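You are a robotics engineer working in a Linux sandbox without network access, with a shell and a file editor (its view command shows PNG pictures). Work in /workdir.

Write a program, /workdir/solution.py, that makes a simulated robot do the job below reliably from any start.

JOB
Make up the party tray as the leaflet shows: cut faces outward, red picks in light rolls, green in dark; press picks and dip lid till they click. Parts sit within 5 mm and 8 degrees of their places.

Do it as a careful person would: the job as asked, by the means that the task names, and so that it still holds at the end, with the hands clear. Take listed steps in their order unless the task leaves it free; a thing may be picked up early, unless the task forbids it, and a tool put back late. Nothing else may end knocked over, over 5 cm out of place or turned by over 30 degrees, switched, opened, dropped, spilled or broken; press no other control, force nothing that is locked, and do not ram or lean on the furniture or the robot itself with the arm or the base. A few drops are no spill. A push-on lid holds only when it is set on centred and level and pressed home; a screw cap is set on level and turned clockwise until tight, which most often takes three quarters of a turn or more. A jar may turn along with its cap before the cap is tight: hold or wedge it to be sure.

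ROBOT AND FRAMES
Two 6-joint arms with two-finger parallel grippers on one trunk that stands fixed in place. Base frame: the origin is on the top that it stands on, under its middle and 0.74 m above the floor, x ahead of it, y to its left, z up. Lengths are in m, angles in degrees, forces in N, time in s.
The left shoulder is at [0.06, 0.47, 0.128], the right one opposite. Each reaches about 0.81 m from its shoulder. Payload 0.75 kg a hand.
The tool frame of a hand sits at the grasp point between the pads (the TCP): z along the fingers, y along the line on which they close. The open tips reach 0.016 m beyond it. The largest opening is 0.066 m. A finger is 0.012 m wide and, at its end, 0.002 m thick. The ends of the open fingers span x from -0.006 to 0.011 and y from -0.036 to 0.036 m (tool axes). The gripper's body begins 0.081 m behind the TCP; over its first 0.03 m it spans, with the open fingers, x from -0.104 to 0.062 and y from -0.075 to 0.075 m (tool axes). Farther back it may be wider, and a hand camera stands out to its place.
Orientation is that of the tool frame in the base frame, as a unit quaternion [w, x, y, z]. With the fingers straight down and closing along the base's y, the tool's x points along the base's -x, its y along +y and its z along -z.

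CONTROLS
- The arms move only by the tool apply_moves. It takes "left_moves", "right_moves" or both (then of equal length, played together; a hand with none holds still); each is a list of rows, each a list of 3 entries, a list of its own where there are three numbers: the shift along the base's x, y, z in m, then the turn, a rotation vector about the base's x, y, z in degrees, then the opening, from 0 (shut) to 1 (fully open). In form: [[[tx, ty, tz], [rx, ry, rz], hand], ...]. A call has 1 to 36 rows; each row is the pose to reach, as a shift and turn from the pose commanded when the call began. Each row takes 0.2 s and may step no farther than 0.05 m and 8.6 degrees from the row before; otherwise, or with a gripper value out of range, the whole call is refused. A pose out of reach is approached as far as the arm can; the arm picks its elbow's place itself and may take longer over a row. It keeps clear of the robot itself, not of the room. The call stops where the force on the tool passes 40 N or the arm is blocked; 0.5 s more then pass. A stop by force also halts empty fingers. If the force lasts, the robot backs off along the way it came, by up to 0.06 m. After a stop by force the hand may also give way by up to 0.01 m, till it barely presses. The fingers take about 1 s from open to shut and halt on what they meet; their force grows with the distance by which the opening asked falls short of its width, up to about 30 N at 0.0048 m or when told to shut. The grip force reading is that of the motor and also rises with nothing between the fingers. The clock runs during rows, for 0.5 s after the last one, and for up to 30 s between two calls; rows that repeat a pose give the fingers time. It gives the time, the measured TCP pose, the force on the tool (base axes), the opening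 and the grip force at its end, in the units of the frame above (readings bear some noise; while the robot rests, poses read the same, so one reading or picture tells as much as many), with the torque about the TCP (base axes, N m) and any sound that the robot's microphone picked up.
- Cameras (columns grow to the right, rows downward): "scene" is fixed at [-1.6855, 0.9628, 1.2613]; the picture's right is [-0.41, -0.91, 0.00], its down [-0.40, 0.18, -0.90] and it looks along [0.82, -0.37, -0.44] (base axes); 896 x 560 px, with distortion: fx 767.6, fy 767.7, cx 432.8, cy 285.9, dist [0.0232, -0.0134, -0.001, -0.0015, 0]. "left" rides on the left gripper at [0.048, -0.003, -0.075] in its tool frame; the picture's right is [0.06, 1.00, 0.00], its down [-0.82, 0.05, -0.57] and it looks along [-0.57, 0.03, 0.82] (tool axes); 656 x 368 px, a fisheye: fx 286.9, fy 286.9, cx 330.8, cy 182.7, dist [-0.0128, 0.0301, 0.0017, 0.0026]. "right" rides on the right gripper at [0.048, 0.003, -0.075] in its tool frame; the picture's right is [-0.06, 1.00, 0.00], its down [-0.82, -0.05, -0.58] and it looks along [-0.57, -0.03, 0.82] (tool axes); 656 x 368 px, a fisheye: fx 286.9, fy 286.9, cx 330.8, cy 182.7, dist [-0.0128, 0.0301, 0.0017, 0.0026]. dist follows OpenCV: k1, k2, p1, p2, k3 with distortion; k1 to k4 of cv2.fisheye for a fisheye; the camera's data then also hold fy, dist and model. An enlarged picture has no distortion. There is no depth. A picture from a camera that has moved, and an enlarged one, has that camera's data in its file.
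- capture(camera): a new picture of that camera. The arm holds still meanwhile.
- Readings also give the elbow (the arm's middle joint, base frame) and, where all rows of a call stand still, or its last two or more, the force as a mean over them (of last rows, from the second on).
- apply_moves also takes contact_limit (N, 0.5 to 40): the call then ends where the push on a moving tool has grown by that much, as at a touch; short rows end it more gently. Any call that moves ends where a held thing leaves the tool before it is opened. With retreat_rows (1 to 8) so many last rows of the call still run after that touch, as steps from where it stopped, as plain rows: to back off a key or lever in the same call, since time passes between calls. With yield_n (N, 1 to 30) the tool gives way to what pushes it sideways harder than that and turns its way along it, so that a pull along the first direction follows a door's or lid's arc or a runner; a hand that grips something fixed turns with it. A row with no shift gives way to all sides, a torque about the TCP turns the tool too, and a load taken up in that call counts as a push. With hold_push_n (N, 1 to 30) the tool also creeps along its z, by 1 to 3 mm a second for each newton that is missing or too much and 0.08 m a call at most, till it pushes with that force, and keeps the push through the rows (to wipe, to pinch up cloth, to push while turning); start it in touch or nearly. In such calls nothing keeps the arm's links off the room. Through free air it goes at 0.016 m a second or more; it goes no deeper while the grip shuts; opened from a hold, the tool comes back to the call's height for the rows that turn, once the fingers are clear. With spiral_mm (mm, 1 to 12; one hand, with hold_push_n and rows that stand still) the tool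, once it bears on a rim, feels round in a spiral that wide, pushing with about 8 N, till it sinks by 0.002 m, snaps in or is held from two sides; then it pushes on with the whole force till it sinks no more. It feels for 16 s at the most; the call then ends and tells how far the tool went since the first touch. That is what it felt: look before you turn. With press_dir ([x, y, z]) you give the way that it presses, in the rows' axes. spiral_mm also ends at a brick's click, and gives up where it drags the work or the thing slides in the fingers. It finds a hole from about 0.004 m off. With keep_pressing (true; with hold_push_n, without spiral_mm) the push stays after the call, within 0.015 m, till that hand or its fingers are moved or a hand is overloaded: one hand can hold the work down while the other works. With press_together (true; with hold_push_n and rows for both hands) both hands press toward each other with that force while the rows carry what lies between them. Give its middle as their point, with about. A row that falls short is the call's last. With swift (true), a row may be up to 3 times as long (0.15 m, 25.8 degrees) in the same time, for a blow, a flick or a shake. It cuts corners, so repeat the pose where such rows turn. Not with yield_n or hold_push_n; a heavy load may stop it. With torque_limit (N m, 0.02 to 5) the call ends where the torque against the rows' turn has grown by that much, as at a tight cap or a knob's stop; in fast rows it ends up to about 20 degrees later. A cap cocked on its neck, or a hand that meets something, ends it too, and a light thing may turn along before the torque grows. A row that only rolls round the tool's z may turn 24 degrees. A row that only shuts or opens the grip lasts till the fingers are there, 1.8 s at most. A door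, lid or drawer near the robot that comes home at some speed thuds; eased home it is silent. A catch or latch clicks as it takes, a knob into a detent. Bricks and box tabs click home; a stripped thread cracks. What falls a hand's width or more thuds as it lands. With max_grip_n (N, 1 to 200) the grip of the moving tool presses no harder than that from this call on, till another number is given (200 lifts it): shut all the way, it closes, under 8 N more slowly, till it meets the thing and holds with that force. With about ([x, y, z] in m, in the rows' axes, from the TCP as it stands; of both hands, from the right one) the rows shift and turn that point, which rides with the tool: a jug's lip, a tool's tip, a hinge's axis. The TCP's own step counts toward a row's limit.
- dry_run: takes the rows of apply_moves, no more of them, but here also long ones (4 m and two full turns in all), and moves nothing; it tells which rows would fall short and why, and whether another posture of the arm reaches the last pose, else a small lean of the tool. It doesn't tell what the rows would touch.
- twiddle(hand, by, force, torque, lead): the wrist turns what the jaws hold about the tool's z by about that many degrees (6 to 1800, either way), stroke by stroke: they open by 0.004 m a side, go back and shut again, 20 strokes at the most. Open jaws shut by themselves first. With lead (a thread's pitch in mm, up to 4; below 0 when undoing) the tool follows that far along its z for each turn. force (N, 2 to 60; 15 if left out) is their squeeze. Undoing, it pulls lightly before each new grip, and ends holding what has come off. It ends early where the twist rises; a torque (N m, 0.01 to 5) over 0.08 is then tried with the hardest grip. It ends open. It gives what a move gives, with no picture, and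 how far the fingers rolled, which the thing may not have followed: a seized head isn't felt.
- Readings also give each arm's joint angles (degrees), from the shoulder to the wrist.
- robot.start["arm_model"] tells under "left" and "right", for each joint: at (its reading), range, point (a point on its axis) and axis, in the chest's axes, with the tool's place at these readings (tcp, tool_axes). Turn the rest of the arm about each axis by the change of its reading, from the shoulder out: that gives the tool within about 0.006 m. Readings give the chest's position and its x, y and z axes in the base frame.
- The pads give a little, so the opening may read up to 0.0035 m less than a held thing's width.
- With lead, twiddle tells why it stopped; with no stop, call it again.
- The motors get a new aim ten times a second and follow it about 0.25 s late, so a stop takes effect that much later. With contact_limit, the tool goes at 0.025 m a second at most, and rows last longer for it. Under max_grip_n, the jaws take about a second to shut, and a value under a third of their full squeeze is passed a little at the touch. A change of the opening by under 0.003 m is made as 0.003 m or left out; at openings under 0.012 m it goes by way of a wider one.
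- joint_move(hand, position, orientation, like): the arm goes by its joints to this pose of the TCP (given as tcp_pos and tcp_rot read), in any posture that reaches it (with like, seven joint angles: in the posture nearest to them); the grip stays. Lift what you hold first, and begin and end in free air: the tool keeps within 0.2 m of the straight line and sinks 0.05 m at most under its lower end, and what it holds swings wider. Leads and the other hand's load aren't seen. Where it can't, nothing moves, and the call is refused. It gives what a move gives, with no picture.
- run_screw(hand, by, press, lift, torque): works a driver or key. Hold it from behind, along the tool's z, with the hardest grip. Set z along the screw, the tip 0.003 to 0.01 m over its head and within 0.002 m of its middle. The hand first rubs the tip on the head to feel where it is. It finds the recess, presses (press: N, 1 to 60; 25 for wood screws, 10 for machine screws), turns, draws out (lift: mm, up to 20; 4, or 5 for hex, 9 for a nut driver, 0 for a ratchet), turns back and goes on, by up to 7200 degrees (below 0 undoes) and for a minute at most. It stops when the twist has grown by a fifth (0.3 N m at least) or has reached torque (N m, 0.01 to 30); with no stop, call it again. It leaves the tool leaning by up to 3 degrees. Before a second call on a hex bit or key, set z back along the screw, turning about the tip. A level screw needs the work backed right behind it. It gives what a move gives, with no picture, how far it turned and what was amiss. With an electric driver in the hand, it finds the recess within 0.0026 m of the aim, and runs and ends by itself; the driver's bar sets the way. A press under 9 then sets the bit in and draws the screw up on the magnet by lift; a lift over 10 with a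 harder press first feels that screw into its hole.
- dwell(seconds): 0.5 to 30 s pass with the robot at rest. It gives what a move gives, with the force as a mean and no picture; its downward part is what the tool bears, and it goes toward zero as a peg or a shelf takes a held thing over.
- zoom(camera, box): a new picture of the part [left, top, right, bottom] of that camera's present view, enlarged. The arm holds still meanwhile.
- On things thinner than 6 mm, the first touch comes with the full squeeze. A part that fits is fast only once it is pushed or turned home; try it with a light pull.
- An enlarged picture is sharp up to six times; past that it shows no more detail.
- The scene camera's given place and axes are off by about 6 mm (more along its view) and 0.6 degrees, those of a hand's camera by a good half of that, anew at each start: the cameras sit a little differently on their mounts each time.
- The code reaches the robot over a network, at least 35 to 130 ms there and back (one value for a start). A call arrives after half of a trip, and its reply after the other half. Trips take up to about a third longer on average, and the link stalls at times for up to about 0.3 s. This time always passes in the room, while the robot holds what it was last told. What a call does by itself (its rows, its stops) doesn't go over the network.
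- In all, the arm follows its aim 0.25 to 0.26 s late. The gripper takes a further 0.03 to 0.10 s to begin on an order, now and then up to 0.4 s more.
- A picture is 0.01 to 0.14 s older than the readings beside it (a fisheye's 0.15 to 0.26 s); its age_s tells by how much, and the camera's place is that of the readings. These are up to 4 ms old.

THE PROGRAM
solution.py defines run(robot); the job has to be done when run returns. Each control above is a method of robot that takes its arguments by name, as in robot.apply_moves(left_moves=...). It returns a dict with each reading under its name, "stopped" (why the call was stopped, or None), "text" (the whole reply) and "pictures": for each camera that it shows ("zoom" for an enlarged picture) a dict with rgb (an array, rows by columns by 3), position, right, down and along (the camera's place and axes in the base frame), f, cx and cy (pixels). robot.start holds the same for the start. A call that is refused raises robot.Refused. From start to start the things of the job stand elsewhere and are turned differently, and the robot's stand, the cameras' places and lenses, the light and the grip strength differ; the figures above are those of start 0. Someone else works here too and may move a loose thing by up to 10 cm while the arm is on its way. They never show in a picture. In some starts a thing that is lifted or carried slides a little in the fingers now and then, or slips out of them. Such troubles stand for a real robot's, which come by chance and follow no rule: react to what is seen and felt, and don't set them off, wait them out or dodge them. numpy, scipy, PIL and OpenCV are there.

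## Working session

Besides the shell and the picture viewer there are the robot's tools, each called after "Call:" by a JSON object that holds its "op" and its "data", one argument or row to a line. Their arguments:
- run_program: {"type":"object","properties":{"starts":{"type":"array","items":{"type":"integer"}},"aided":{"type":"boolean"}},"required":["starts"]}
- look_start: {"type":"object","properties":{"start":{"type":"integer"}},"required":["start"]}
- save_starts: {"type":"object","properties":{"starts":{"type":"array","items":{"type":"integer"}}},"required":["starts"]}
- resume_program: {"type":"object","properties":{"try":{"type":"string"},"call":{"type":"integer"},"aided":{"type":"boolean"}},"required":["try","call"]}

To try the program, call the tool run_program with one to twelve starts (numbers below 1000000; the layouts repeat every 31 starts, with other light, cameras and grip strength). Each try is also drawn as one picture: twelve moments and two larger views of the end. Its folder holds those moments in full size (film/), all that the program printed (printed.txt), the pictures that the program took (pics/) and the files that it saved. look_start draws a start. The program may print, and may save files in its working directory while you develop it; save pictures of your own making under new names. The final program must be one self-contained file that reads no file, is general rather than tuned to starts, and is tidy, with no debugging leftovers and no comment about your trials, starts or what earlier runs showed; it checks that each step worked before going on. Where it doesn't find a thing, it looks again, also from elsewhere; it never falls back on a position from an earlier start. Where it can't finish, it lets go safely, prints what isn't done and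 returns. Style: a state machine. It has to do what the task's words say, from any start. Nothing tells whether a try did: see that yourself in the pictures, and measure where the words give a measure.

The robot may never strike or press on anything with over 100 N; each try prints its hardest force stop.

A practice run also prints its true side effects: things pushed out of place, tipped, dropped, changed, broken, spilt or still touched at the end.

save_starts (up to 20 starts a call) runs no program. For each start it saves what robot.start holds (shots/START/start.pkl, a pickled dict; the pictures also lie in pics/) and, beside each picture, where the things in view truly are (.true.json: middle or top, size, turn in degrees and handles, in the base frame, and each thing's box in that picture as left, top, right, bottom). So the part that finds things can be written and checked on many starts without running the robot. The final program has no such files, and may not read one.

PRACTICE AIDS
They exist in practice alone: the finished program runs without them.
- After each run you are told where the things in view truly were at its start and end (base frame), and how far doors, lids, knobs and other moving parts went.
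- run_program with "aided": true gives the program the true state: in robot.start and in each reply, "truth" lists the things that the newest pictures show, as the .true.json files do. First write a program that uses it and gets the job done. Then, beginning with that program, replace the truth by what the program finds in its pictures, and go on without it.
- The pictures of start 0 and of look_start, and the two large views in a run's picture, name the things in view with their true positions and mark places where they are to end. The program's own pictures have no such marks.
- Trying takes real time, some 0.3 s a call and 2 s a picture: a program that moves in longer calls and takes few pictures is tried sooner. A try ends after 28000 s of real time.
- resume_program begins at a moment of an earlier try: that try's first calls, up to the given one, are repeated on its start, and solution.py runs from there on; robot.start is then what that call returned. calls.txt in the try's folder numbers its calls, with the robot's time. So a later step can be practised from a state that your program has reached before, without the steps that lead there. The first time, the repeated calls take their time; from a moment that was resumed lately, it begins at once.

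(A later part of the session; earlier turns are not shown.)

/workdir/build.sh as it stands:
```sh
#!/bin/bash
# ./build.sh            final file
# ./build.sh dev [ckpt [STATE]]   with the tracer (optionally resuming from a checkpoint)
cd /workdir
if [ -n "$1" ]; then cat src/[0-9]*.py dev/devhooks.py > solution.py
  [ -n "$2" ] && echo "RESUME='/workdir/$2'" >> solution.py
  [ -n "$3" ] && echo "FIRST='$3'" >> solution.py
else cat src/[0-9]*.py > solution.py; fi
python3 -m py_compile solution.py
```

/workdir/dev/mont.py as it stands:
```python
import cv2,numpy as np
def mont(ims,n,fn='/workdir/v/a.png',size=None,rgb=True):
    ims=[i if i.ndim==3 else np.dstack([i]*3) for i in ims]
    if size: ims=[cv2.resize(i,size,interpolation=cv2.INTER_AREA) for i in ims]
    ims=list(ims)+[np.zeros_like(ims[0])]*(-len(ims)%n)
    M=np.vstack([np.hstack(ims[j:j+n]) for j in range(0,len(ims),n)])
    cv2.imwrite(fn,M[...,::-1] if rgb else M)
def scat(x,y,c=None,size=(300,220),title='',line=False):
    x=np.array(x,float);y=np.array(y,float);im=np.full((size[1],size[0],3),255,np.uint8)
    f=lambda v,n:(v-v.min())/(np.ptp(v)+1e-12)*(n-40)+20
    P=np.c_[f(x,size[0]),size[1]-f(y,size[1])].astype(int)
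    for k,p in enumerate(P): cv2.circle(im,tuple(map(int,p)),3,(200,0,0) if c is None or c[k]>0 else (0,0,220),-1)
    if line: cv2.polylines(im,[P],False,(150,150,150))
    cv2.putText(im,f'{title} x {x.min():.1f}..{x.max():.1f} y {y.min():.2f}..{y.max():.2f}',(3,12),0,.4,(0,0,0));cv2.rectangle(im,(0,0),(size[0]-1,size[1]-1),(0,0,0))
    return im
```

```bash
cd /workdir && cat src/35_overhead.py src/40_things.py src/55_calibration.py dev/devhooks.py dev/show.py
```

```text
# ---------------------------------------------------- the table from above

class Grid:
    """Square cells over the table top; a map's rows run along y and its columns along x."""

    CELL, CORNER, SIZE = 0.002, np.array([-0.06, -0.62]), (420, 620)
    GROUND = np.stack(np.meshgrid(*map(np.arange, SIZE)), -1) * CELL + CORNER

    def cells(self, points):
        """Row and column of the cell under each point."""
        index = np.clip(np.rint((points[..., :2] - self.CORNER) / self.CELL).astype(int), 0, np.array(self.SIZE) - 1)
        return index[..., 1], index[..., 0]

    def disc(self, radius):
        offsets = np.arange(-int(radius / self.CELL + 0.01), int(radius / self.CELL + 0.01) + 1) * self.CELL
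        return (np.hypot(offsets, offsets[:, None]) <= radius + 1e-4).astype(np.float32)


class Relief(Grid):
    """The height of everything on the table, in one map for each of the margins kept round it."""

    MARGINS = np.array([0, 2, 4, 6, 10, 16, 24]) * MM

    def __init__(self, solids):
        top = np.zeros(self.SIZE[::-1], np.float32)
        for solid in solids:
            window = tuple(slice(index.min(), index.max() + 1) for index in self.cells(solid))
            ground, sides, faces = self.GROUND[window], ConvexHull(solid[:, :2]).equations, ConvexHull(solid).equations
            faces = faces[faces[:, 2] > 0.05]
            inside = (ground @ sides[:, :2].T + sides[:, 2]).max(2) < self.CELL / 4
            height = (-(ground @ faces[:, :2].T + faces[:, 3]) / faces[:, 2]).min(2)
            top[window] = np.maximum(top[window], inside * height)
        self.tops = np.dstack([cv2.dilate(top, np.uint8(self.disc(margin))) for margin in self.MARGINS])

    def under(self, points, margin=0.0):
        """The greatest height within that margin of each point."""
        return self.tops[self.cells(points)][..., np.sum(self.MARGINS <= margin) - 1]

    def room(self, points, caution=1.0):
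        """How many of the margins each set of points keeps: 0 if a point lies inside something.

        Caution is the share of a margin that a point also has to keep from what lies under it.
        """
        above = points[..., 2:] - self.tops[self.cells(points)]
        return (above > np.multiply.outer(caution, self.MARGINS)).all(-2).sum(-1)


class Overhead(Grid):
    """Maps of the table top, each merged from several pictures at one height."""

    def __init__(self, masks, relief):
        self.masks, self.relief = masks, relief
        self.worths = {}
        for picture in masks:
            away = np.dstack([self.GROUND - picture.eye[:2], np.full(self.SIZE[::-1], 0.03 - picture.eye[2])])
            distance = norm(away)
            fair = np.clip((-away[..., 2] / distance - 0.55) / 0.25, 0, 1) * np.clip((0.7 - distance) / 0.2, 0, 1)
            self.worths[picture] = np.float32(fair * (away @ picture.camera[:3, 2] > 0))

    def flat(self, picture, image, height):
        """The image as it falls on a level plane."""
        lens = np.array([[picture.f, 0, picture.centre[0]], [0, picture.f, picture.centre[1]], [0, 0, 1]])
        plane = np.c_[np.eye(3)[:, :2] * self.CELL, np.r_[self.CORNER, height] - picture.eye]
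        return cv2.warpPerspective(image, lens @ picture.camera[:3, :3].T @ plane, self.SIZE,
                                   flags=cv2.INTER_LINEAR | cv2.WARP_INVERSE_MAP)

    def worth(self, picture, height):
        """How well the picture shows each cell: 0 where it is hidden, far off or seen at a slant."""
        return self.worths[picture] * self.flat(picture, self.masks[picture], height)

    def patches(self, marks, heights, radius):
        """For each height, how fully a level disc is marked in all the pictures that see it."""
        disc = self.disc(radius) / self.disc(radius).sum()
        marked = {picture: marks(picture) for picture in self.masks}
        scores = {}
        for height in heights:
            worths = {picture: self.worth(picture, height) for picture in marked}
            total = sum(worths[picture] * self.flat(picture, image, height) for picture, image in marked.items())
            scores[height] = cv2.filter2D(total, -1, disc) / (cv2.filter2D(sum(worths.values()), -1, disc) + 0.1)
        return scores

    def rings(self, heights, inner, outer):
        """For each height, how nearly the edges round a cell close to a circle between those radii."""
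        band = self.disc(outer)
        offsets = np.arange(len(band)) - len(band) // 2
        spoke = offsets + 1j * offsets[:, None]
        band = band * (np.abs(spoke) * self.CELL > inner) * np.exp(2j * np.angle(spoke))
        arcs = [band * (np.cos(np.angle(spoke) - turn) > np.cos(np.pi / 8)) for turn in turns(8)]
        scores = {}
        for height in heights:
            total = weight = 0
            for picture in self.masks:
                worth = cv2.erode(self.worth(picture, height), np.ones((5, 5)))
                flat = np.log(cv2.GaussianBlur(self.flat(picture, picture.grey, height), (0, 0), 0.7) + 8)
                slope = cv2.Sobel(flat, -1, 1, 0) + 1j * cv2.Sobel(flat, -1, 0, 1)
                total = total + worth * slope ** 2 / (np.abs(slope) ** 2 + 0.1 ** 2)
                weight = weight + worth
            edges = total / (weight + 0.2)
            along = [sum(cv2.filter2D(np.float32(part(edges)), -1, np.float32(part(arc) / np.abs(arc).sum()))
                         for part in (np.real, np.imag)) for arc in arcs]
            scores[height] = np.sort(along, 0)[:4].mean(0)
        return scores

    def peaks(self, scores, least, radius, count):
        """The best points of those maps where there is room on the table for a thing of that radius."""
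        floor = self.relief.under(self.GROUND, 0.8 * radius)
        stack = np.array([score * (floor < height + 0.008) for height, score in scores.items()])
        score = stack.max(0) * (np.abs(self.GROUND - [0.39, 0]) < [0.36, 0.58]).all(2)
        for _ in range(count):
            cell = np.unravel_index(score.argmax(), score.shape)
            if score[cell] < least:
                return
            yield np.r_[self.GROUND[cell], list(scores)[stack[:, cell[0], cell[1]].argmax()]]
            score[norm(self.GROUND - self.GROUND[cell]) < radius + 0.015] = 0


# ------------------------------------------------------------------ things

class Thing:
    """Something made of convex pieces; its pose follows the base that it is attached to."""

    PIECES = ()
    HUB = np.zeros(3)

    def __init__(self, name):
        self.name = name
        self.base = self.local = None

    @property
    def pose(self):
        return self.local if self.base is None else self.base.pose @ self.local

    @pose.setter
    def pose(self, pose):
        self.local = pose if self.base is None else inv(self.base.pose) @ pose

    def attach(self, base):
        pose, self.base = self.pose, base
        self.pose = pose

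    @property
    def centre(self):
        return apply(self.pose, self.HUB)

    def solids(self):
        return [apply(self.pose, piece) for piece in self.PIECES]

    def fit(self, guess, masks, reaches, spread, grain=0.6, **options):
        """Fit the shape to the pictures, given with a mask of where each may show it."""
        return Fit(lambda pose, picture, reach: self.match(pose, picture, reach, masks[picture], **options),
                   guess, list(masks), reaches, spread, grain, self.HUB)

    @staticmethod
    def line(pose, picture, points, outward, normal=UP):
        """Points, pixels and normals of an edge that lies in the plane with that normal."""
        points, along, outward = apply(pose, points), np.cross(normal, outward) @ pose[:3, :3].T, outward @ pose[:3, :3].T
        return points, *picture.normals(points, along, outward)


class Fixture(Thing):
    """A large, flat thing that is lighter (SHADE 1) or darker (-1) than what lies round its rim."""

    RIM, NORMAL, SHADE = None, UP, 1

    def sweep(self, masks, places):
        """Of the places (x, y, yaw), the pose whose rim shows the best step in brightness."""
        poses = frame(rz(places[:, 2]), places * [1, 1, 0])
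        inside, outside = (apply(poses, self.RIM[0] + self.RIM[1] * side * 0.009) for side in (-1, 1))
        score = 0
        for picture, mask in masks.items():
            image = np.dstack([np.log(picture.grey + 8), mask])
            within, without = picture.read(image, inside), picture.read(image, outside)
            step = np.clip(self.SHADE * (within - without)[..., 0], -0.15, 0.15)
            score = score + (step * (within[..., 1] * without[..., 1] > 0.99)).sum(1)
        return poses[np.argmax(score)]

    def match(self, pose, picture, reach, mask):
        return picture.edges(picture.grey, *self.line(pose, picture, *self.RIM, self.NORMAL), reach, 0, 0.02, mask)

    def locate(self, masks, places):
        """Find the thing at one of the places."""
        fit = self.fit(self.sweep(masks, places), masks, (12, 8, 6, 4, 3), [0.02, 0.02, 1e-4, 1e-4, 1e-4, 0.1], 1.0)
        if fit.share > 0.35:
            self.pose = fit.pose
        elif self.local is None:
            raise Trouble(f"the {self.name} is not seen")


class Board(Fixture):
    RIM = rectangle(0.16, 0.14, [0, 0, 0.01])
    PIECES = (block((-160, 160), (-140, 140), (0, 10)),)


class RackBoard(Board):
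    """The cutting board that carries the rack for the picks."""

    RACK = rectangle(0.015, 0.125, [0.1155, 0, 0.032])
    RIM = np.vstack([Board.RIM[0], RACK[0]]), np.vstack([Board.RIM[1], -RACK[1]])
    PIECES = (*Board.PIECES, block((100.5, 130.5), (-125, 125), (10, 32)))


class Leaflet(Fixture):
    """The leaflet leans back from its lower edge, which is its y axis."""

    RIM = rectangle(0.15, 0.21, [0.075, 0, 0.135], ry(-60 * DEG))
    NORMAL = ry(-60 * DEG)[:, 2]
    PIECES = (np.vstack([block((-1, 195), (-210, 210), (0, 6)), block((149, 155), (-210, 210), (266,))]),)


def pocket_walls():
    """Points and outward directions along both shoulders of the platter's ring and pocket walls."""
    walls = [(points, outward * side) for side, (points, outward) in ((-1, circle(0.0215, 0.0095)), (1, circle(0.0258, 0.0103)))]
    along = np.linspace(-0.021, 0.021, 7)[:, None]
    for pocket, quarter in product(turns(6), range(4)):
        out, side = rz(pocket + quarter * np.pi / 2).T[:2]
        for facing, span in zip((-1, 1), (0.0283, 0.0318) if quarter % 2 else (0.027, 0.0306)):
            walls.append((rz(pocket) @ [0.088, 0, 0.0074] + span * out + along * side, np.tile(facing * out, (7, 1))))
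    return tuple(np.vstack(part) for part in zip(*walls))


class Platter(Fixture):
    """The platter; its x axis points to the far pocket, and pocket k lies at k * 60 degrees."""

    RADIUS, FLOOR, POCKET = 0.146, 0.0035, 0.088
    RIM, SHADE = circle(RADIUS, 0.0145, 96), -1
    CREST, EDGE, WALLS = circle(0.1408, 0.016, 96), circle(0.128, FLOOR, 96), pocket_walls()
    PIECES = (turned((146, 0), (146, 3.5)), turned((26, 0), (26, 10)),
              *(np.array([rz(turn + side * 7.5 * DEG) @ [r, 0, z] for side in (-1, 1) for r, z in
                          ((0.128, 0.003), (0.141, 0.016), (0.147, 0.016), (0.147, 0))]) for turn in turns(24)),
              *(apply(frame(rz(pocket)) @ frame(rz(quarter), [0.088, 0, 0]), block((27, 32), (-31, 31), (0, 9.5)))
                for pocket in turns(6) for quarter in turns(4)))

    @property
    def level(self):
        return frame(rz(heading(self.pose[:3, 0])), self.pose[:3, 3])

    def match(self, pose, picture, reach, mask, detail=4):
        """Edges found for the outer rim, its crest, the edge of the floor and the pocket walls."""
        edges = ((self.RIM, 1, 0.1, -9, 0.9), (self.CREST, 0, 0.04, -9, 9),
                 (self.EDGE, 0, 0.04, -9, 0.8), (self.WALLS, -1, 0.04, 0.2, 9))
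        eye, rows = apply(inv(pose), picture.eye), []
        for (points, outward), sign, faint, least, most in edges[:detail]:
            facing = ((eye - points) * outward).sum(1) / (eye - points)[:, 2]
            shown = (facing > least) & (facing < most)
            rows.append(picture.edges(picture.grey, *self.line(pose, picture, points[shown], outward[shown]), reach, sign, faint, mask))
        return np.vstack(rows)

    def find(self, masks, near, spread):
        """Fit the platter from a rough guess: first its rim, then its turn, then all its edges."""
        around = np.arange(-0.15, 0.15, 0.006)
        start = self.sweep(masks, lattice(near[0, 3] + around, near[1, 3] + around, [heading(near[:3, 0])]))
        start = self.fit(start, masks, (25, 15, 8, 4, 3), spread, detail=1).pose
        fits = [self.fit(start @ frame(rz(turn)), masks, (6, 4), spread) for turn in np.arange(-28, 30, 4) * DEG]
        fits = [self.fit(fit.pose, masks, (6, 5, 4, 3, 2, 1.5), spread, 0.4) for fit in sorted(fits, key=lambda fit: -fit.count)[:3]]
        return max(fits, key=lambda fit: fit.count)


# ------------------------------------------------------------- calibration

def seat_camera(arm, pictures):
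    """Find where the camera sits from the outline of the open fingers; True if they were seen."""
    picture = Picture(arm, np.max([picture.rgb for picture in pictures], 0), pictures[0].f, pictures[0].centre)
    everywhere = np.ones(picture.rgb.shape[:2], np.uint8)
    outline = ((-15.4, 3.85, -25), (-1.5, 0, 16.5), (9.2, 0, 16.5), (9.2, -0.45, 16.5), (16.1, 12.25, -15))

    def match(pose, picture, reach):
        rows = []
        for side in (-1, 1):
            corners = apply(pose, finger_points(outline, picture.width, side))
            for k, outward in ((0, [-0.3, -side, 0]), (1, [0, -side, 0.5]), (3, [1, 0, 1])):
                along = corners[k + 1] - corners[k]
                points = corners[k] + along * np.linspace(0.12, 0.88, 12)[:, None]
                pixels, normals = picture.normals(points, unit(along), pose[:3, :3] @ outward)
                rows.append(picture.edges(picture.grey, points, pixels, normals, reach, 1, 0.1, everywhere))
        return np.vstack(rows)

    fit = Fit(match, picture.tool, [picture], (40, 25, 12, 6, 3, 2), [0.01] * 3 + [1e-5] * 3, 0.5)
    if fit.share > 0.55:
        arm.mount = inv(fit.pose) @ picture.camera
    return fit.share > 0.55


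def colour_balance(pictures):
    """Gains that make the grey table top grey."""
    top = lattice(np.linspace(0.1, 0.5, 30), np.linspace(-0.55, 0.55, 60), [0])
    seen = np.vstack([picture.read(picture.rgb, top) * picture.read(picture.clear, top)[:, None] for picture in pictures])
    seen = np.float32(seen[seen.min(1) > 50])
    return np.median(seen.mean(1, keepdims=True) / seen, 0)


def fit_joints(sightings, mounts):
    """Fit joint offsets and camera mounts so that all sightings show one platter, flat on the table.

    A sighting is a picture and the platter's pose in its camera's frame. Each arm's mount is given
    with how far it may be off. Gives the platter's pose and how far each sighting lies from it.
    """
    def unpack(x):
        for (arm, (mount, _)), part in zip(mounts.items(), x[3:].reshape(-1, 12)):
            arm.offset = part[:6].copy()
            arm.mount = frame(rot(part[9:]), Arm.TIP + part[6:9]) @ shifted(mount, -Arm.TIP)
        return frame(rz(x[2]), [x[0], x[1], 0])

    def misses(x):
        pose = unpack(x)
        return np.array([between(pose, picture.arm.pose_at(picture.q) @ picture.arm.mount @ seen) for picture, seen in sightings])

    noise = np.array([np.repeat([0.5 * MM, 0.15 * DEG], 3) * max(1, norm(seen[:3, 3]) / 0.3) ** 2 for _, seen in sightings])
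    joints = np.array([1.5, 0.6, 0.8, 3, 3, 4]) * DEG
    spread = np.concatenate([[1, 1, 1]] + [np.r_[joints, np.repeat([doubt, 0.008], 3)] for _, doubt in mounts.values()])
    x = np.r_[0.37, np.zeros(len(spread) - 1)]
    for loss in ("linear", "cauchy"):
        x = least_squares(lambda x: np.r_[(misses(x) / noise).ravel(), x / spread] / 2, x, loss=loss, x_scale=np.minimum(spread, 0.05)).x
    return unpack(x), norm(misses(x)[:, :3])


def calibrate(platter, pictures):
    """Calibrate both arms from their pictures of the platter and place the pictures; gives its pose."""
    mounts = {}
    for arm in {picture.arm.side: picture.arm for picture in pictures}.values():
        own = [picture for picture in pictures if picture.arm is arm]
        doubt = 0.0004 if seat_camera(arm, own) else 0.004
        for picture in own:
            picture.register()
        mounts[arm], arm.balance = (arm.mount, doubt), colour_balance(own)
    ahead = frame(position=[0.37, 0, 0])
    views = [picture for picture in pictures if picture.read(picture.clear, apply(ahead, platter.CREST[0])).mean() > 0.5]
    fits = [platter.find({view: view.clear}, ahead, [0.05] * 3 + [0.1, 0.1, 0.2]) for view in views]
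    for _ in range(2):
        sightings = [(view, inv(view.camera) @ fit.pose) for view, fit in zip(views, fits) if fit.share > 0.4]
        if any(sum(view.arm is arm for view, _ in sightings) < 3 for arm in mounts):
            raise Trouble("the platter is not seen well enough to calibrate the arms")
        pose, misses = fit_joints(sightings, mounts)
        for picture in pictures:
            picture.register()
        fits = [platter.fit(pose, {view: view.clear}, (8, 6, 4, 3, 2, 1.5), [0.01] * 3 + [0.04] * 3, 0.4) for view in views]
    if np.median(misses) > 3 * MM:
        raise Trouble("the pictures of the platter do not agree")
    return pose



import pickle,os,traceback
LOG=[]
_f=None
def P(*a):
    global _f
    _f=_f or open('out.txt','w')
    print(*[np.round(x,4).tolist() if isinstance(x,(np.ndarray,float)) else x for x in a],file=_f,flush=True)
def keep(tag,pic,**kw):
    a=pic.arm
    LOG.append(dict(tag=tag,side=a.side,call=Spy.n,pic=dict(rgb=cv2.imencode('.png' if tag=='survey' else '.jpg',pic.rgb,[cv2.IMWRITE_JPEG_QUALITY,97])[1].tobytes(),f=pic.f,cx=pic.centre[0],cy=pic.centre[1]),camera=pic.camera,q=pic.q,width=pic.width,mount=a.mount,offset=a.offset,balance=a.balance,truth=Spy.truth,**kw))
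    return LOG[-1]
def save(robot=None):
    pickle.dump((LOG,{k:v for k,v in robot.start.items()} if robot else None),open('log.pkl','wb'))
def mmdeg(e): return np.r_[e[:3]/MM,e[3:]/DEG].round(1)
class Spy:
    n=0;texts=None;clock=0;truth=None
    def __init__(s,r): s.r=r;s.start=r.start;s.Refused=r.Refused;Spy.texts=open('texts.txt','w')
    def __getattr__(s,k):
        f=getattr(s.r,k)
        def g(**kw):
            Spy.n+=1
            r=f(**kw);Spy.clock=r.get('clock',Spy.clock);Spy.truth=r.get('truth',Spy.truth)
            print('##',Spy.n,k,{a:(b if 'moves' not in a else (len(b),np.round(b[-1][0],4).tolist(),round(b[-1][2],2))) for a,b in kw.items()},file=Spy.texts)
            if k=='apply_moves':
                side='left' if 'left_moves' in kw else 'right'
                print('\n'.join(l for l in r['text'].split('\n') if not l.startswith(('chest','head','left' if side=='right' else 'right')) and 'elbow' not in l and 'angles' not in l and '_rot' not in l and 'allow' not in l),file=Spy.texts,flush=True)
                for l in r['text'].split('\n'):
                    if not l.startswith(('chest','head','left','right','clock','stops so far')) and l.strip(): P('      >>',Spy.n,l[:200])
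            return r
        return g
class _Pk(pickle.Pickler):
    def persistent_id(s,o):
        if isinstance(o,Spy): return 'robot'
        if isinstance(o,type) and globals().get(o.__name__) is o and o.__module__ in(Spy.__module__,Move.__module__): return 'class:'+o.__name__
def ckpt(state):
    with open(f'ckpt_{Spy.n}.pkl','wb') as f: _Pk(f).dump((Spy.n,state))
def restore(robot,path):
    class U(pickle.Unpickler):
        def persistent_load(s,p): return robot if p=='robot' else globals()[p[6:]]
    Spy.n,state=U(open(path,'rb')).load()
    return state
def wrap_(cls,name):
    def deco(g):
        f=getattr(cls,name);setattr(cls,name,lambda s,*a,**k:g(f,s,*a,**k))
    return deco
CUR=['']
def _state(name):
    @wrap_(TrayMaker,name)
    def _(f,s):
        CUR[0]=name
        if name in('choose','survey','recover') and not s.pictures: ckpt(s)
        if name!='choose': P(f'{name.upper()} #{Spy.n} t{Spy.clock:.0f}')
        r=f(s)
        if name=='choose' and r is State.APPROACH:
            m=s.move;P(f'===== #{Spy.n}',m.part.name,m.arm.side,'at',m.part.centre.round(3),'tilt',round(tilt_of(m.part.pose)/DEG),'grip',m.part.GRIPS.index(m.grip),'lean',round(180-(np.arctan2(m.hold[2,0],m.hold[2,2])/DEG)%360),'cost',round(float(m.cost),1),'place',s.table.places.index(m.place) if m.place else m.rest[:3,3].round(3))
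        if name in('survey','inspect'):
            P('   platter',mmdeg(between(np.eye(4),s.table.platter.pose)),'missing',[p.name for p in s.table.parts if p.local is None])
            for k,p in enumerate(s.table.places):
                if p.part: P('   place',k,p.name,_off(p,p.part),p.clicked)
        if name=='check' and s.place and s.place.base: P('   seated',_off(s.place,s.part),s.place.part is s.part,s.place.clicked)
        if name=='grasp': P('   width',s.arm.width)
        return r
def _off(place,part):
    seen=inv(place.pose)@part.pose
    return np.r_[(apply(seen,part.HUB)-part.HUB)/MM,tilt_of(seen)/DEG,((heading(seen[:3,0])/DEG+90)%180-90)*isinstance(part,Roll)].round(1)
for _n in 'calibrate survey choose approach grasp carry line_up set_down press check inspect recover'.split(): _state(_n)
@wrap_(TrayMaker,'setback')
def _(f,s,reason,state):
    P('!!!!! SETBACK',f'#{Spy.n}',reason);return f(s,reason,state)
@wrap_(Arm,'photograph')
def _(f,s,box=Arm.NEAR):
    p=f(s,box);p.entry=keep('survey' if box is Arm.WIDE else CUR[0],p,marks=[],marks2=[],things=[]);return p
FITS=[]
@wrap_(Thing,'fit')
def _(f,s,guess,masks,*a,**k):
    r=f(s,guess,masks,*a,**k);r.masks=masks;FITS.append(r);del FITS[:-8];return r
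def _note(thing,before,p,args):
    same=[x for x in FITS if np.allclose(x.pose,thing.pose,atol=1e-7)];fit=same[-1] if same else max(FITS,key=lambda x:x.share)
    hub=frame(position=thing.HUB)
    P('   fit',thing.name,f'{fit.share:.2f}/{fit.count}',mmdeg(between(before@hub,fit.pose@hub)),'' if same else 'FAILED')
    rows=thing.match(fit.pose,p,2*p.f/380,fit.masks[p]);px=p.project(rows[:,:3]);ok=(rows[:,7]>0)&(np.abs(((px-rows[:,3:5])*rows[:,5:7]).sum(1))<1.8)
    p.entry['marks2']+=px[ok].tolist();p.entry['marks']+=px[~ok].tolist()
    p.entry['things'].append(dict(name=thing.name,before=before,after=fit.pose,args=args,held=isinstance(thing.base,Arm),squash=getattr(thing,'squash',None),mask=cv2.imencode('.png',fit.masks[p])[1].tobytes()))
@wrap_(Table,'sight')
def _(f,s,part,pics,*a):
    before=part.pose;FITS.clear()
    try: f(s,part,pics,*a)
    finally: _note(part,before,pics[-1],a)
@wrap_(Table,'sight_platter')
def _(f,s,p):
    before=s.platter.pose;FITS.clear()
    try: f(s,p)
    finally: _note(s.platter,before,p,())
@wrap_(Table,'confirm')
def _(f,s,parts,pics):
    b={p:p.pose for p in parts if p.local is not None};f(s,parts,pics)
    for p in b:
        if p.local is None: P('   lost',p.name,apply(b[p],p.HUB).round(3))
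@wrap_(Arm,'trim')
def _(f,s,*a):
    n=Spy.n;e=f(s,*a);P('   trim',Spy.n-n,mmdeg(e));return e
@wrap_(Arm,'land')
def _(f,s,g):
    n=Spy.n;r=f(s,g);P('   land',Spy.n-n,mmdeg(between(g,s.pose)),s.force,s.clicked);return r
@wrap_(Arm,'press')
def _(f,s,g):
    n=Spy.n;b=s.pose;f(s,g);P('   press',Spy.n-n,mmdeg(between(b,s.pose)),s.clicked)
RESUME=None
def run(robot):
    robot=Spy(robot);t0=time.time()
    try:
        if RESUME:
            job=restore(robot,RESUME);job.calibrate=lambda:State.CHOOSE
            for a in job.arms: a.read(robot.start)
            del job.calibrate;_c=TrayMaker.calibrate;TrayMaker.calibrate=lambda s:State[os.environ.get('ST',FIRST)]
        else: job=TrayMaker(robot)
        job.run()
    except Exception: P(traceback.format_exc());raise
    finally: P('END',Spy.n,Spy.clock,round(time.time()-t0));save(robot)
FIRST='CHOOSE'
import sys
exec(open('/workdir/dev/lib.py').read())
LOG,_=load(sys.argv[1]);pat=sys.argv[2] if len(sys.argv)>2 else ''
sel=[l for l in LOG if l['tag']!='survey' and pat in l['tag'] or pat=='survey'==l['tag']]
if len(sys.argv)>3: sel=eval('sel['+sys.argv[3]+']')
n=int(sys.argv[4]) if len(sys.argv)>4 else 4
ims=[]
for l in sel:
    im=gam(pic(l).rgb).copy()
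    for k,col in(('marks',(255,0,255)),('marks2',(0,255,255))):
        if k in l: dots(im,l[k],col,1.2)
    cv2.putText(im,f"{l.get('call','')} {l['tag']}",(5,30),0,1,(255,255,0),2);ims.append(im)
s=min(656,1600//n);mont(ims,n,size=(s,s))
```

```bash
cd /workdir && ./build.sh dev && echo ok && cat dev/lib.py
```

```text
ok
import glob,pickle,sys,os
for _f in sorted(glob.glob('/workdir/src/[0-9]*.py')): exec(compile(open(_f).read(),_f,'exec'))
sys.path.insert(0,'/workdir/dev');sys.path.insert(0,'/workdir')
from mont import mont,scat
np.set_printoptions(suppress=True,linewidth=190,precision=3)
def mmdeg(e): return np.r_[e[:3]/MM,e[3:]/DEG].round(1)
def load(run):
    g=sorted(glob.glob(f'/workdir/runs/{run}*'))[0]
    return pickle.load(open(g+'/log.pkl','rb'))
class Still:
    def __init__(s,l): s.q,s.width,s.mount,s.balance,s.side=l['q'],l['width'],l['mount'],l.get('balance',np.ones(3,np.float32)),l['side'];s.tool=l['camera']@inv(l['mount'])
    def pose_at(s,q): return s.tool
def pic(l,arm=None):
    d=l['pic'];rgb=cv2.imdecode(np.frombuffer(d['rgb'],np.uint8),1)
    if arm: arm.q,arm.width=l['q'],l['width']
    return Picture(arm or Still(l),rgb,d['f'],(d['cx'],d['cy']))
def gam(im,g=.7): return (255*(im/255.)**g).astype(np.uint8)
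def dots(im,uv,col=(255,0,0),r=1):
    for u in uv: cv2.circle(im,(int(u[0]*8),int(u[1]*8)),int(r*8),col,-1,cv2.LINE_AA,3)
    return im
def contour(im,mask,col=(0,255,0)):
    cv2.drawContours(im,cv2.findContours(mask.astype(np.uint8),cv2.RETR_LIST,cv2.CHAIN_APPROX_NONE)[0],-1,col,1);return im
show=lambda m:np.ascontiguousarray((np.clip(m,0,1)*255).astype(np.uint8).swapaxes(0,1)[::-1,::-1])
def mosaic(pics,h=.005):
    O=Overhead({p:p.clear for p in pics},None);W=[O.worth(p,h) for p in pics]
    return sum(O.flat(p,p.colour,h)*w[...,None] for p,w in zip(pics,W))/(sum(W)[...,None]+1e-3)
from lay import things as _things
def truth(i):
    cwd=os.getcwd();os.chdir('/workdir');t=_things(i%31);os.chdir(cwd);return t
class FakeRobot:
    def __init__(s,st): s.start=st
def survey(run):
    fn=f'/workdir/dev/cache/{run}.pkl';LOG,st=load(run)
    arms={s:Arm(FakeRobot(st),s) for s in('left','right')};pics=[pic(l,arms[l['side']]) for l in LOG if l['tag']=='survey'][:16]
    pl=Platter('platter')
    if not os.path.exists(fn):
        t0=time.time();pl.pose=calibrate(pl,pics);miss=np.zeros(1)
        t=[t for t in truth(int(run.split('start')[1])) if 'platter' in t['name']][0]
        print(run,(miss*1e3).round(1),mmdeg(between(frame(rz((t['yaw']+90)*DEG),np.array(t['centre'])*[1,1,0]),pl.pose))[[0,1,5]],round(time.time()-t0))
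        for a in arms.values(): print('   ',(a.offset/DEG).round(1),(a.mount[:3,3]*1e3).round(1),a.balance)
        pickle.dump((pl.pose,{s:(a.offset,a.mount,a.balance) for s,a in arms.items()}),open(fn,'wb'))
    pl.pose,c=pickle.load(open(fn,'rb'))
    for s,a in arms.items(): a.offset,a.mount,a.balance=c[s]
    for p in pics: p.register()
    return arms,pics,pl
def crop(p,part,pose,mask=None,half=.06,size=260):
    im=gam(p.rgb).copy();c=p.project(apply(pose,part.HUB));r=half*p.scale(apply(pose,part.HUB));k=size/(2*r)
    im=cv2.warpAffine(im,np.array([[k,0,size/2-k*c[0]],[0,k,size/2-k*c[1]]]),(size,size),flags=cv2.INTER_CUBIC)
    rows=part.match(pose,p,3*p.f/380,p.clear if mask is None else mask);px=p.project(rows[:,:3]);ok=(rows[:,7]>0)&(np.abs(((px-rows[:,3:5])*rows[:,5:7]).sum(1))<1.6)
    dots(im,(px[ok]-c)*k+size/2,(0,255,255),1.2);dots(im,(px[~ok]-c)*k+size/2,(255,0,255),1.2);return im
def table(i):
    arms,pics,pl=survey(f'013_start{i}');T=Table();T.platter=pl
    L,T.rack.pose,T.board.pose,T.leaflet.pose=pickle.load(open(f'/workdir/dev/cache/T{i}.pkl','rb'))
    for p,l in zip(T.parts,L): p.local=l
    return arms,pics,T
```

Call:
{"op": "run_program", "data": {
  "starts": [3]
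}}

```text
start 3: the program ran to its end; ended at 1098 s after 479 calls; force stops 0; side effects: none; picture: runs/019_start3/film.png
truly, at the start (base frame, m): party platter middle [0.373, 0.026, 0.008], turned -86.0 degrees; ham hoagie portion middle [0.253, 0.515, 0.035], turned -163.0 degrees; turkey hoagie portion middle [0.369, 0.432, 0.038], turned -113.0 degrees; ham hoagie portion middle [0.476, 0.487, 0.038], turned 43.0 degrees; turkey hoagie portion middle [0.517, 0.401, 0.034], turned 131.0 degrees; ham hoagie portion middle [0.143, 0.296, 0.028], turned 74.0 degrees; turkey hoagie portion middle [0.534, 0.313, 0.028], turned -56.0 degrees; honey mustard dip middle [0.211, -0.18, 0.03], turned 39.0 degrees; bead pick middle [0.463, -0.189, 0.046], turned -91.0 degrees; bead pick middle [0.462, -0.231, 0.046], turned -91.0 degrees; bead pick middle [0.461, -0.315, 0.046], turned -91.0 degrees; bead pick middle [0.462, -0.273, 0.046], turned -91.0 degrees; bead pick middle [0.461, -0.357, 0.046], turned -91.0 degrees; bead pick middle [0.461, -0.399, 0.046], turned -91.0 degrees; dip lid middle [0.248, -0.357, 0.015], turned 59.0 degrees; cutting board middle [0.346, -0.292, 0.016], turned -91.0 degrees
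truly, at the end (base frame, m): party platter middle [0.373, 0.026, 0.008], turned -86.0 degrees; ham hoagie portion middle [0.422, -0.048, 0.032], turned 34.0 degrees; turkey hoagie portion middle [0.325, 0.1, 0.032], turned -146.0 degrees; ham hoagie portion middle [0.413, 0.103, 0.032], turned -26.0 degrees; turkey hoagie portion middle [0.517, 0.401, 0.034], turned 131.0 degrees; ham hoagie portion middle [0.285, 0.021, 0.032], turned -87.0 degrees; turkey hoagie portion middle [0.335, -0.053, 0.032], turned -26.0 degrees; honey mustard dip middle [0.372, 0.026, 0.024], turned -26.0 degrees; bead pick middle [0.46, -0.19, 0.046], turned -91.0 degrees; bead pick middle [0.46, -0.232, 0.046], turned -91.0 degrees; bead pick middle [0.459, -0.316, 0.046], turned -91.0 degrees; bead pick middle [0.459, -0.274, 0.046], turned -91.0 degrees; bead pick middle [0.458, -0.358, 0.046], turned -91.0 degrees; bead pick middle [0.458, -0.4, 0.046], turned -91.0 degrees; dip lid middle [0.372, 0.026, 0.042], turned 32.0 degrees; cutting board middle [0.334, 0.362, 0.005], turned -89.0 degrees
Not done: 1 x dip lid, 1 x dark roll, 3 x red pick, 3 x green pick (no dip lid is found that can be gripped and put in its place).
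```

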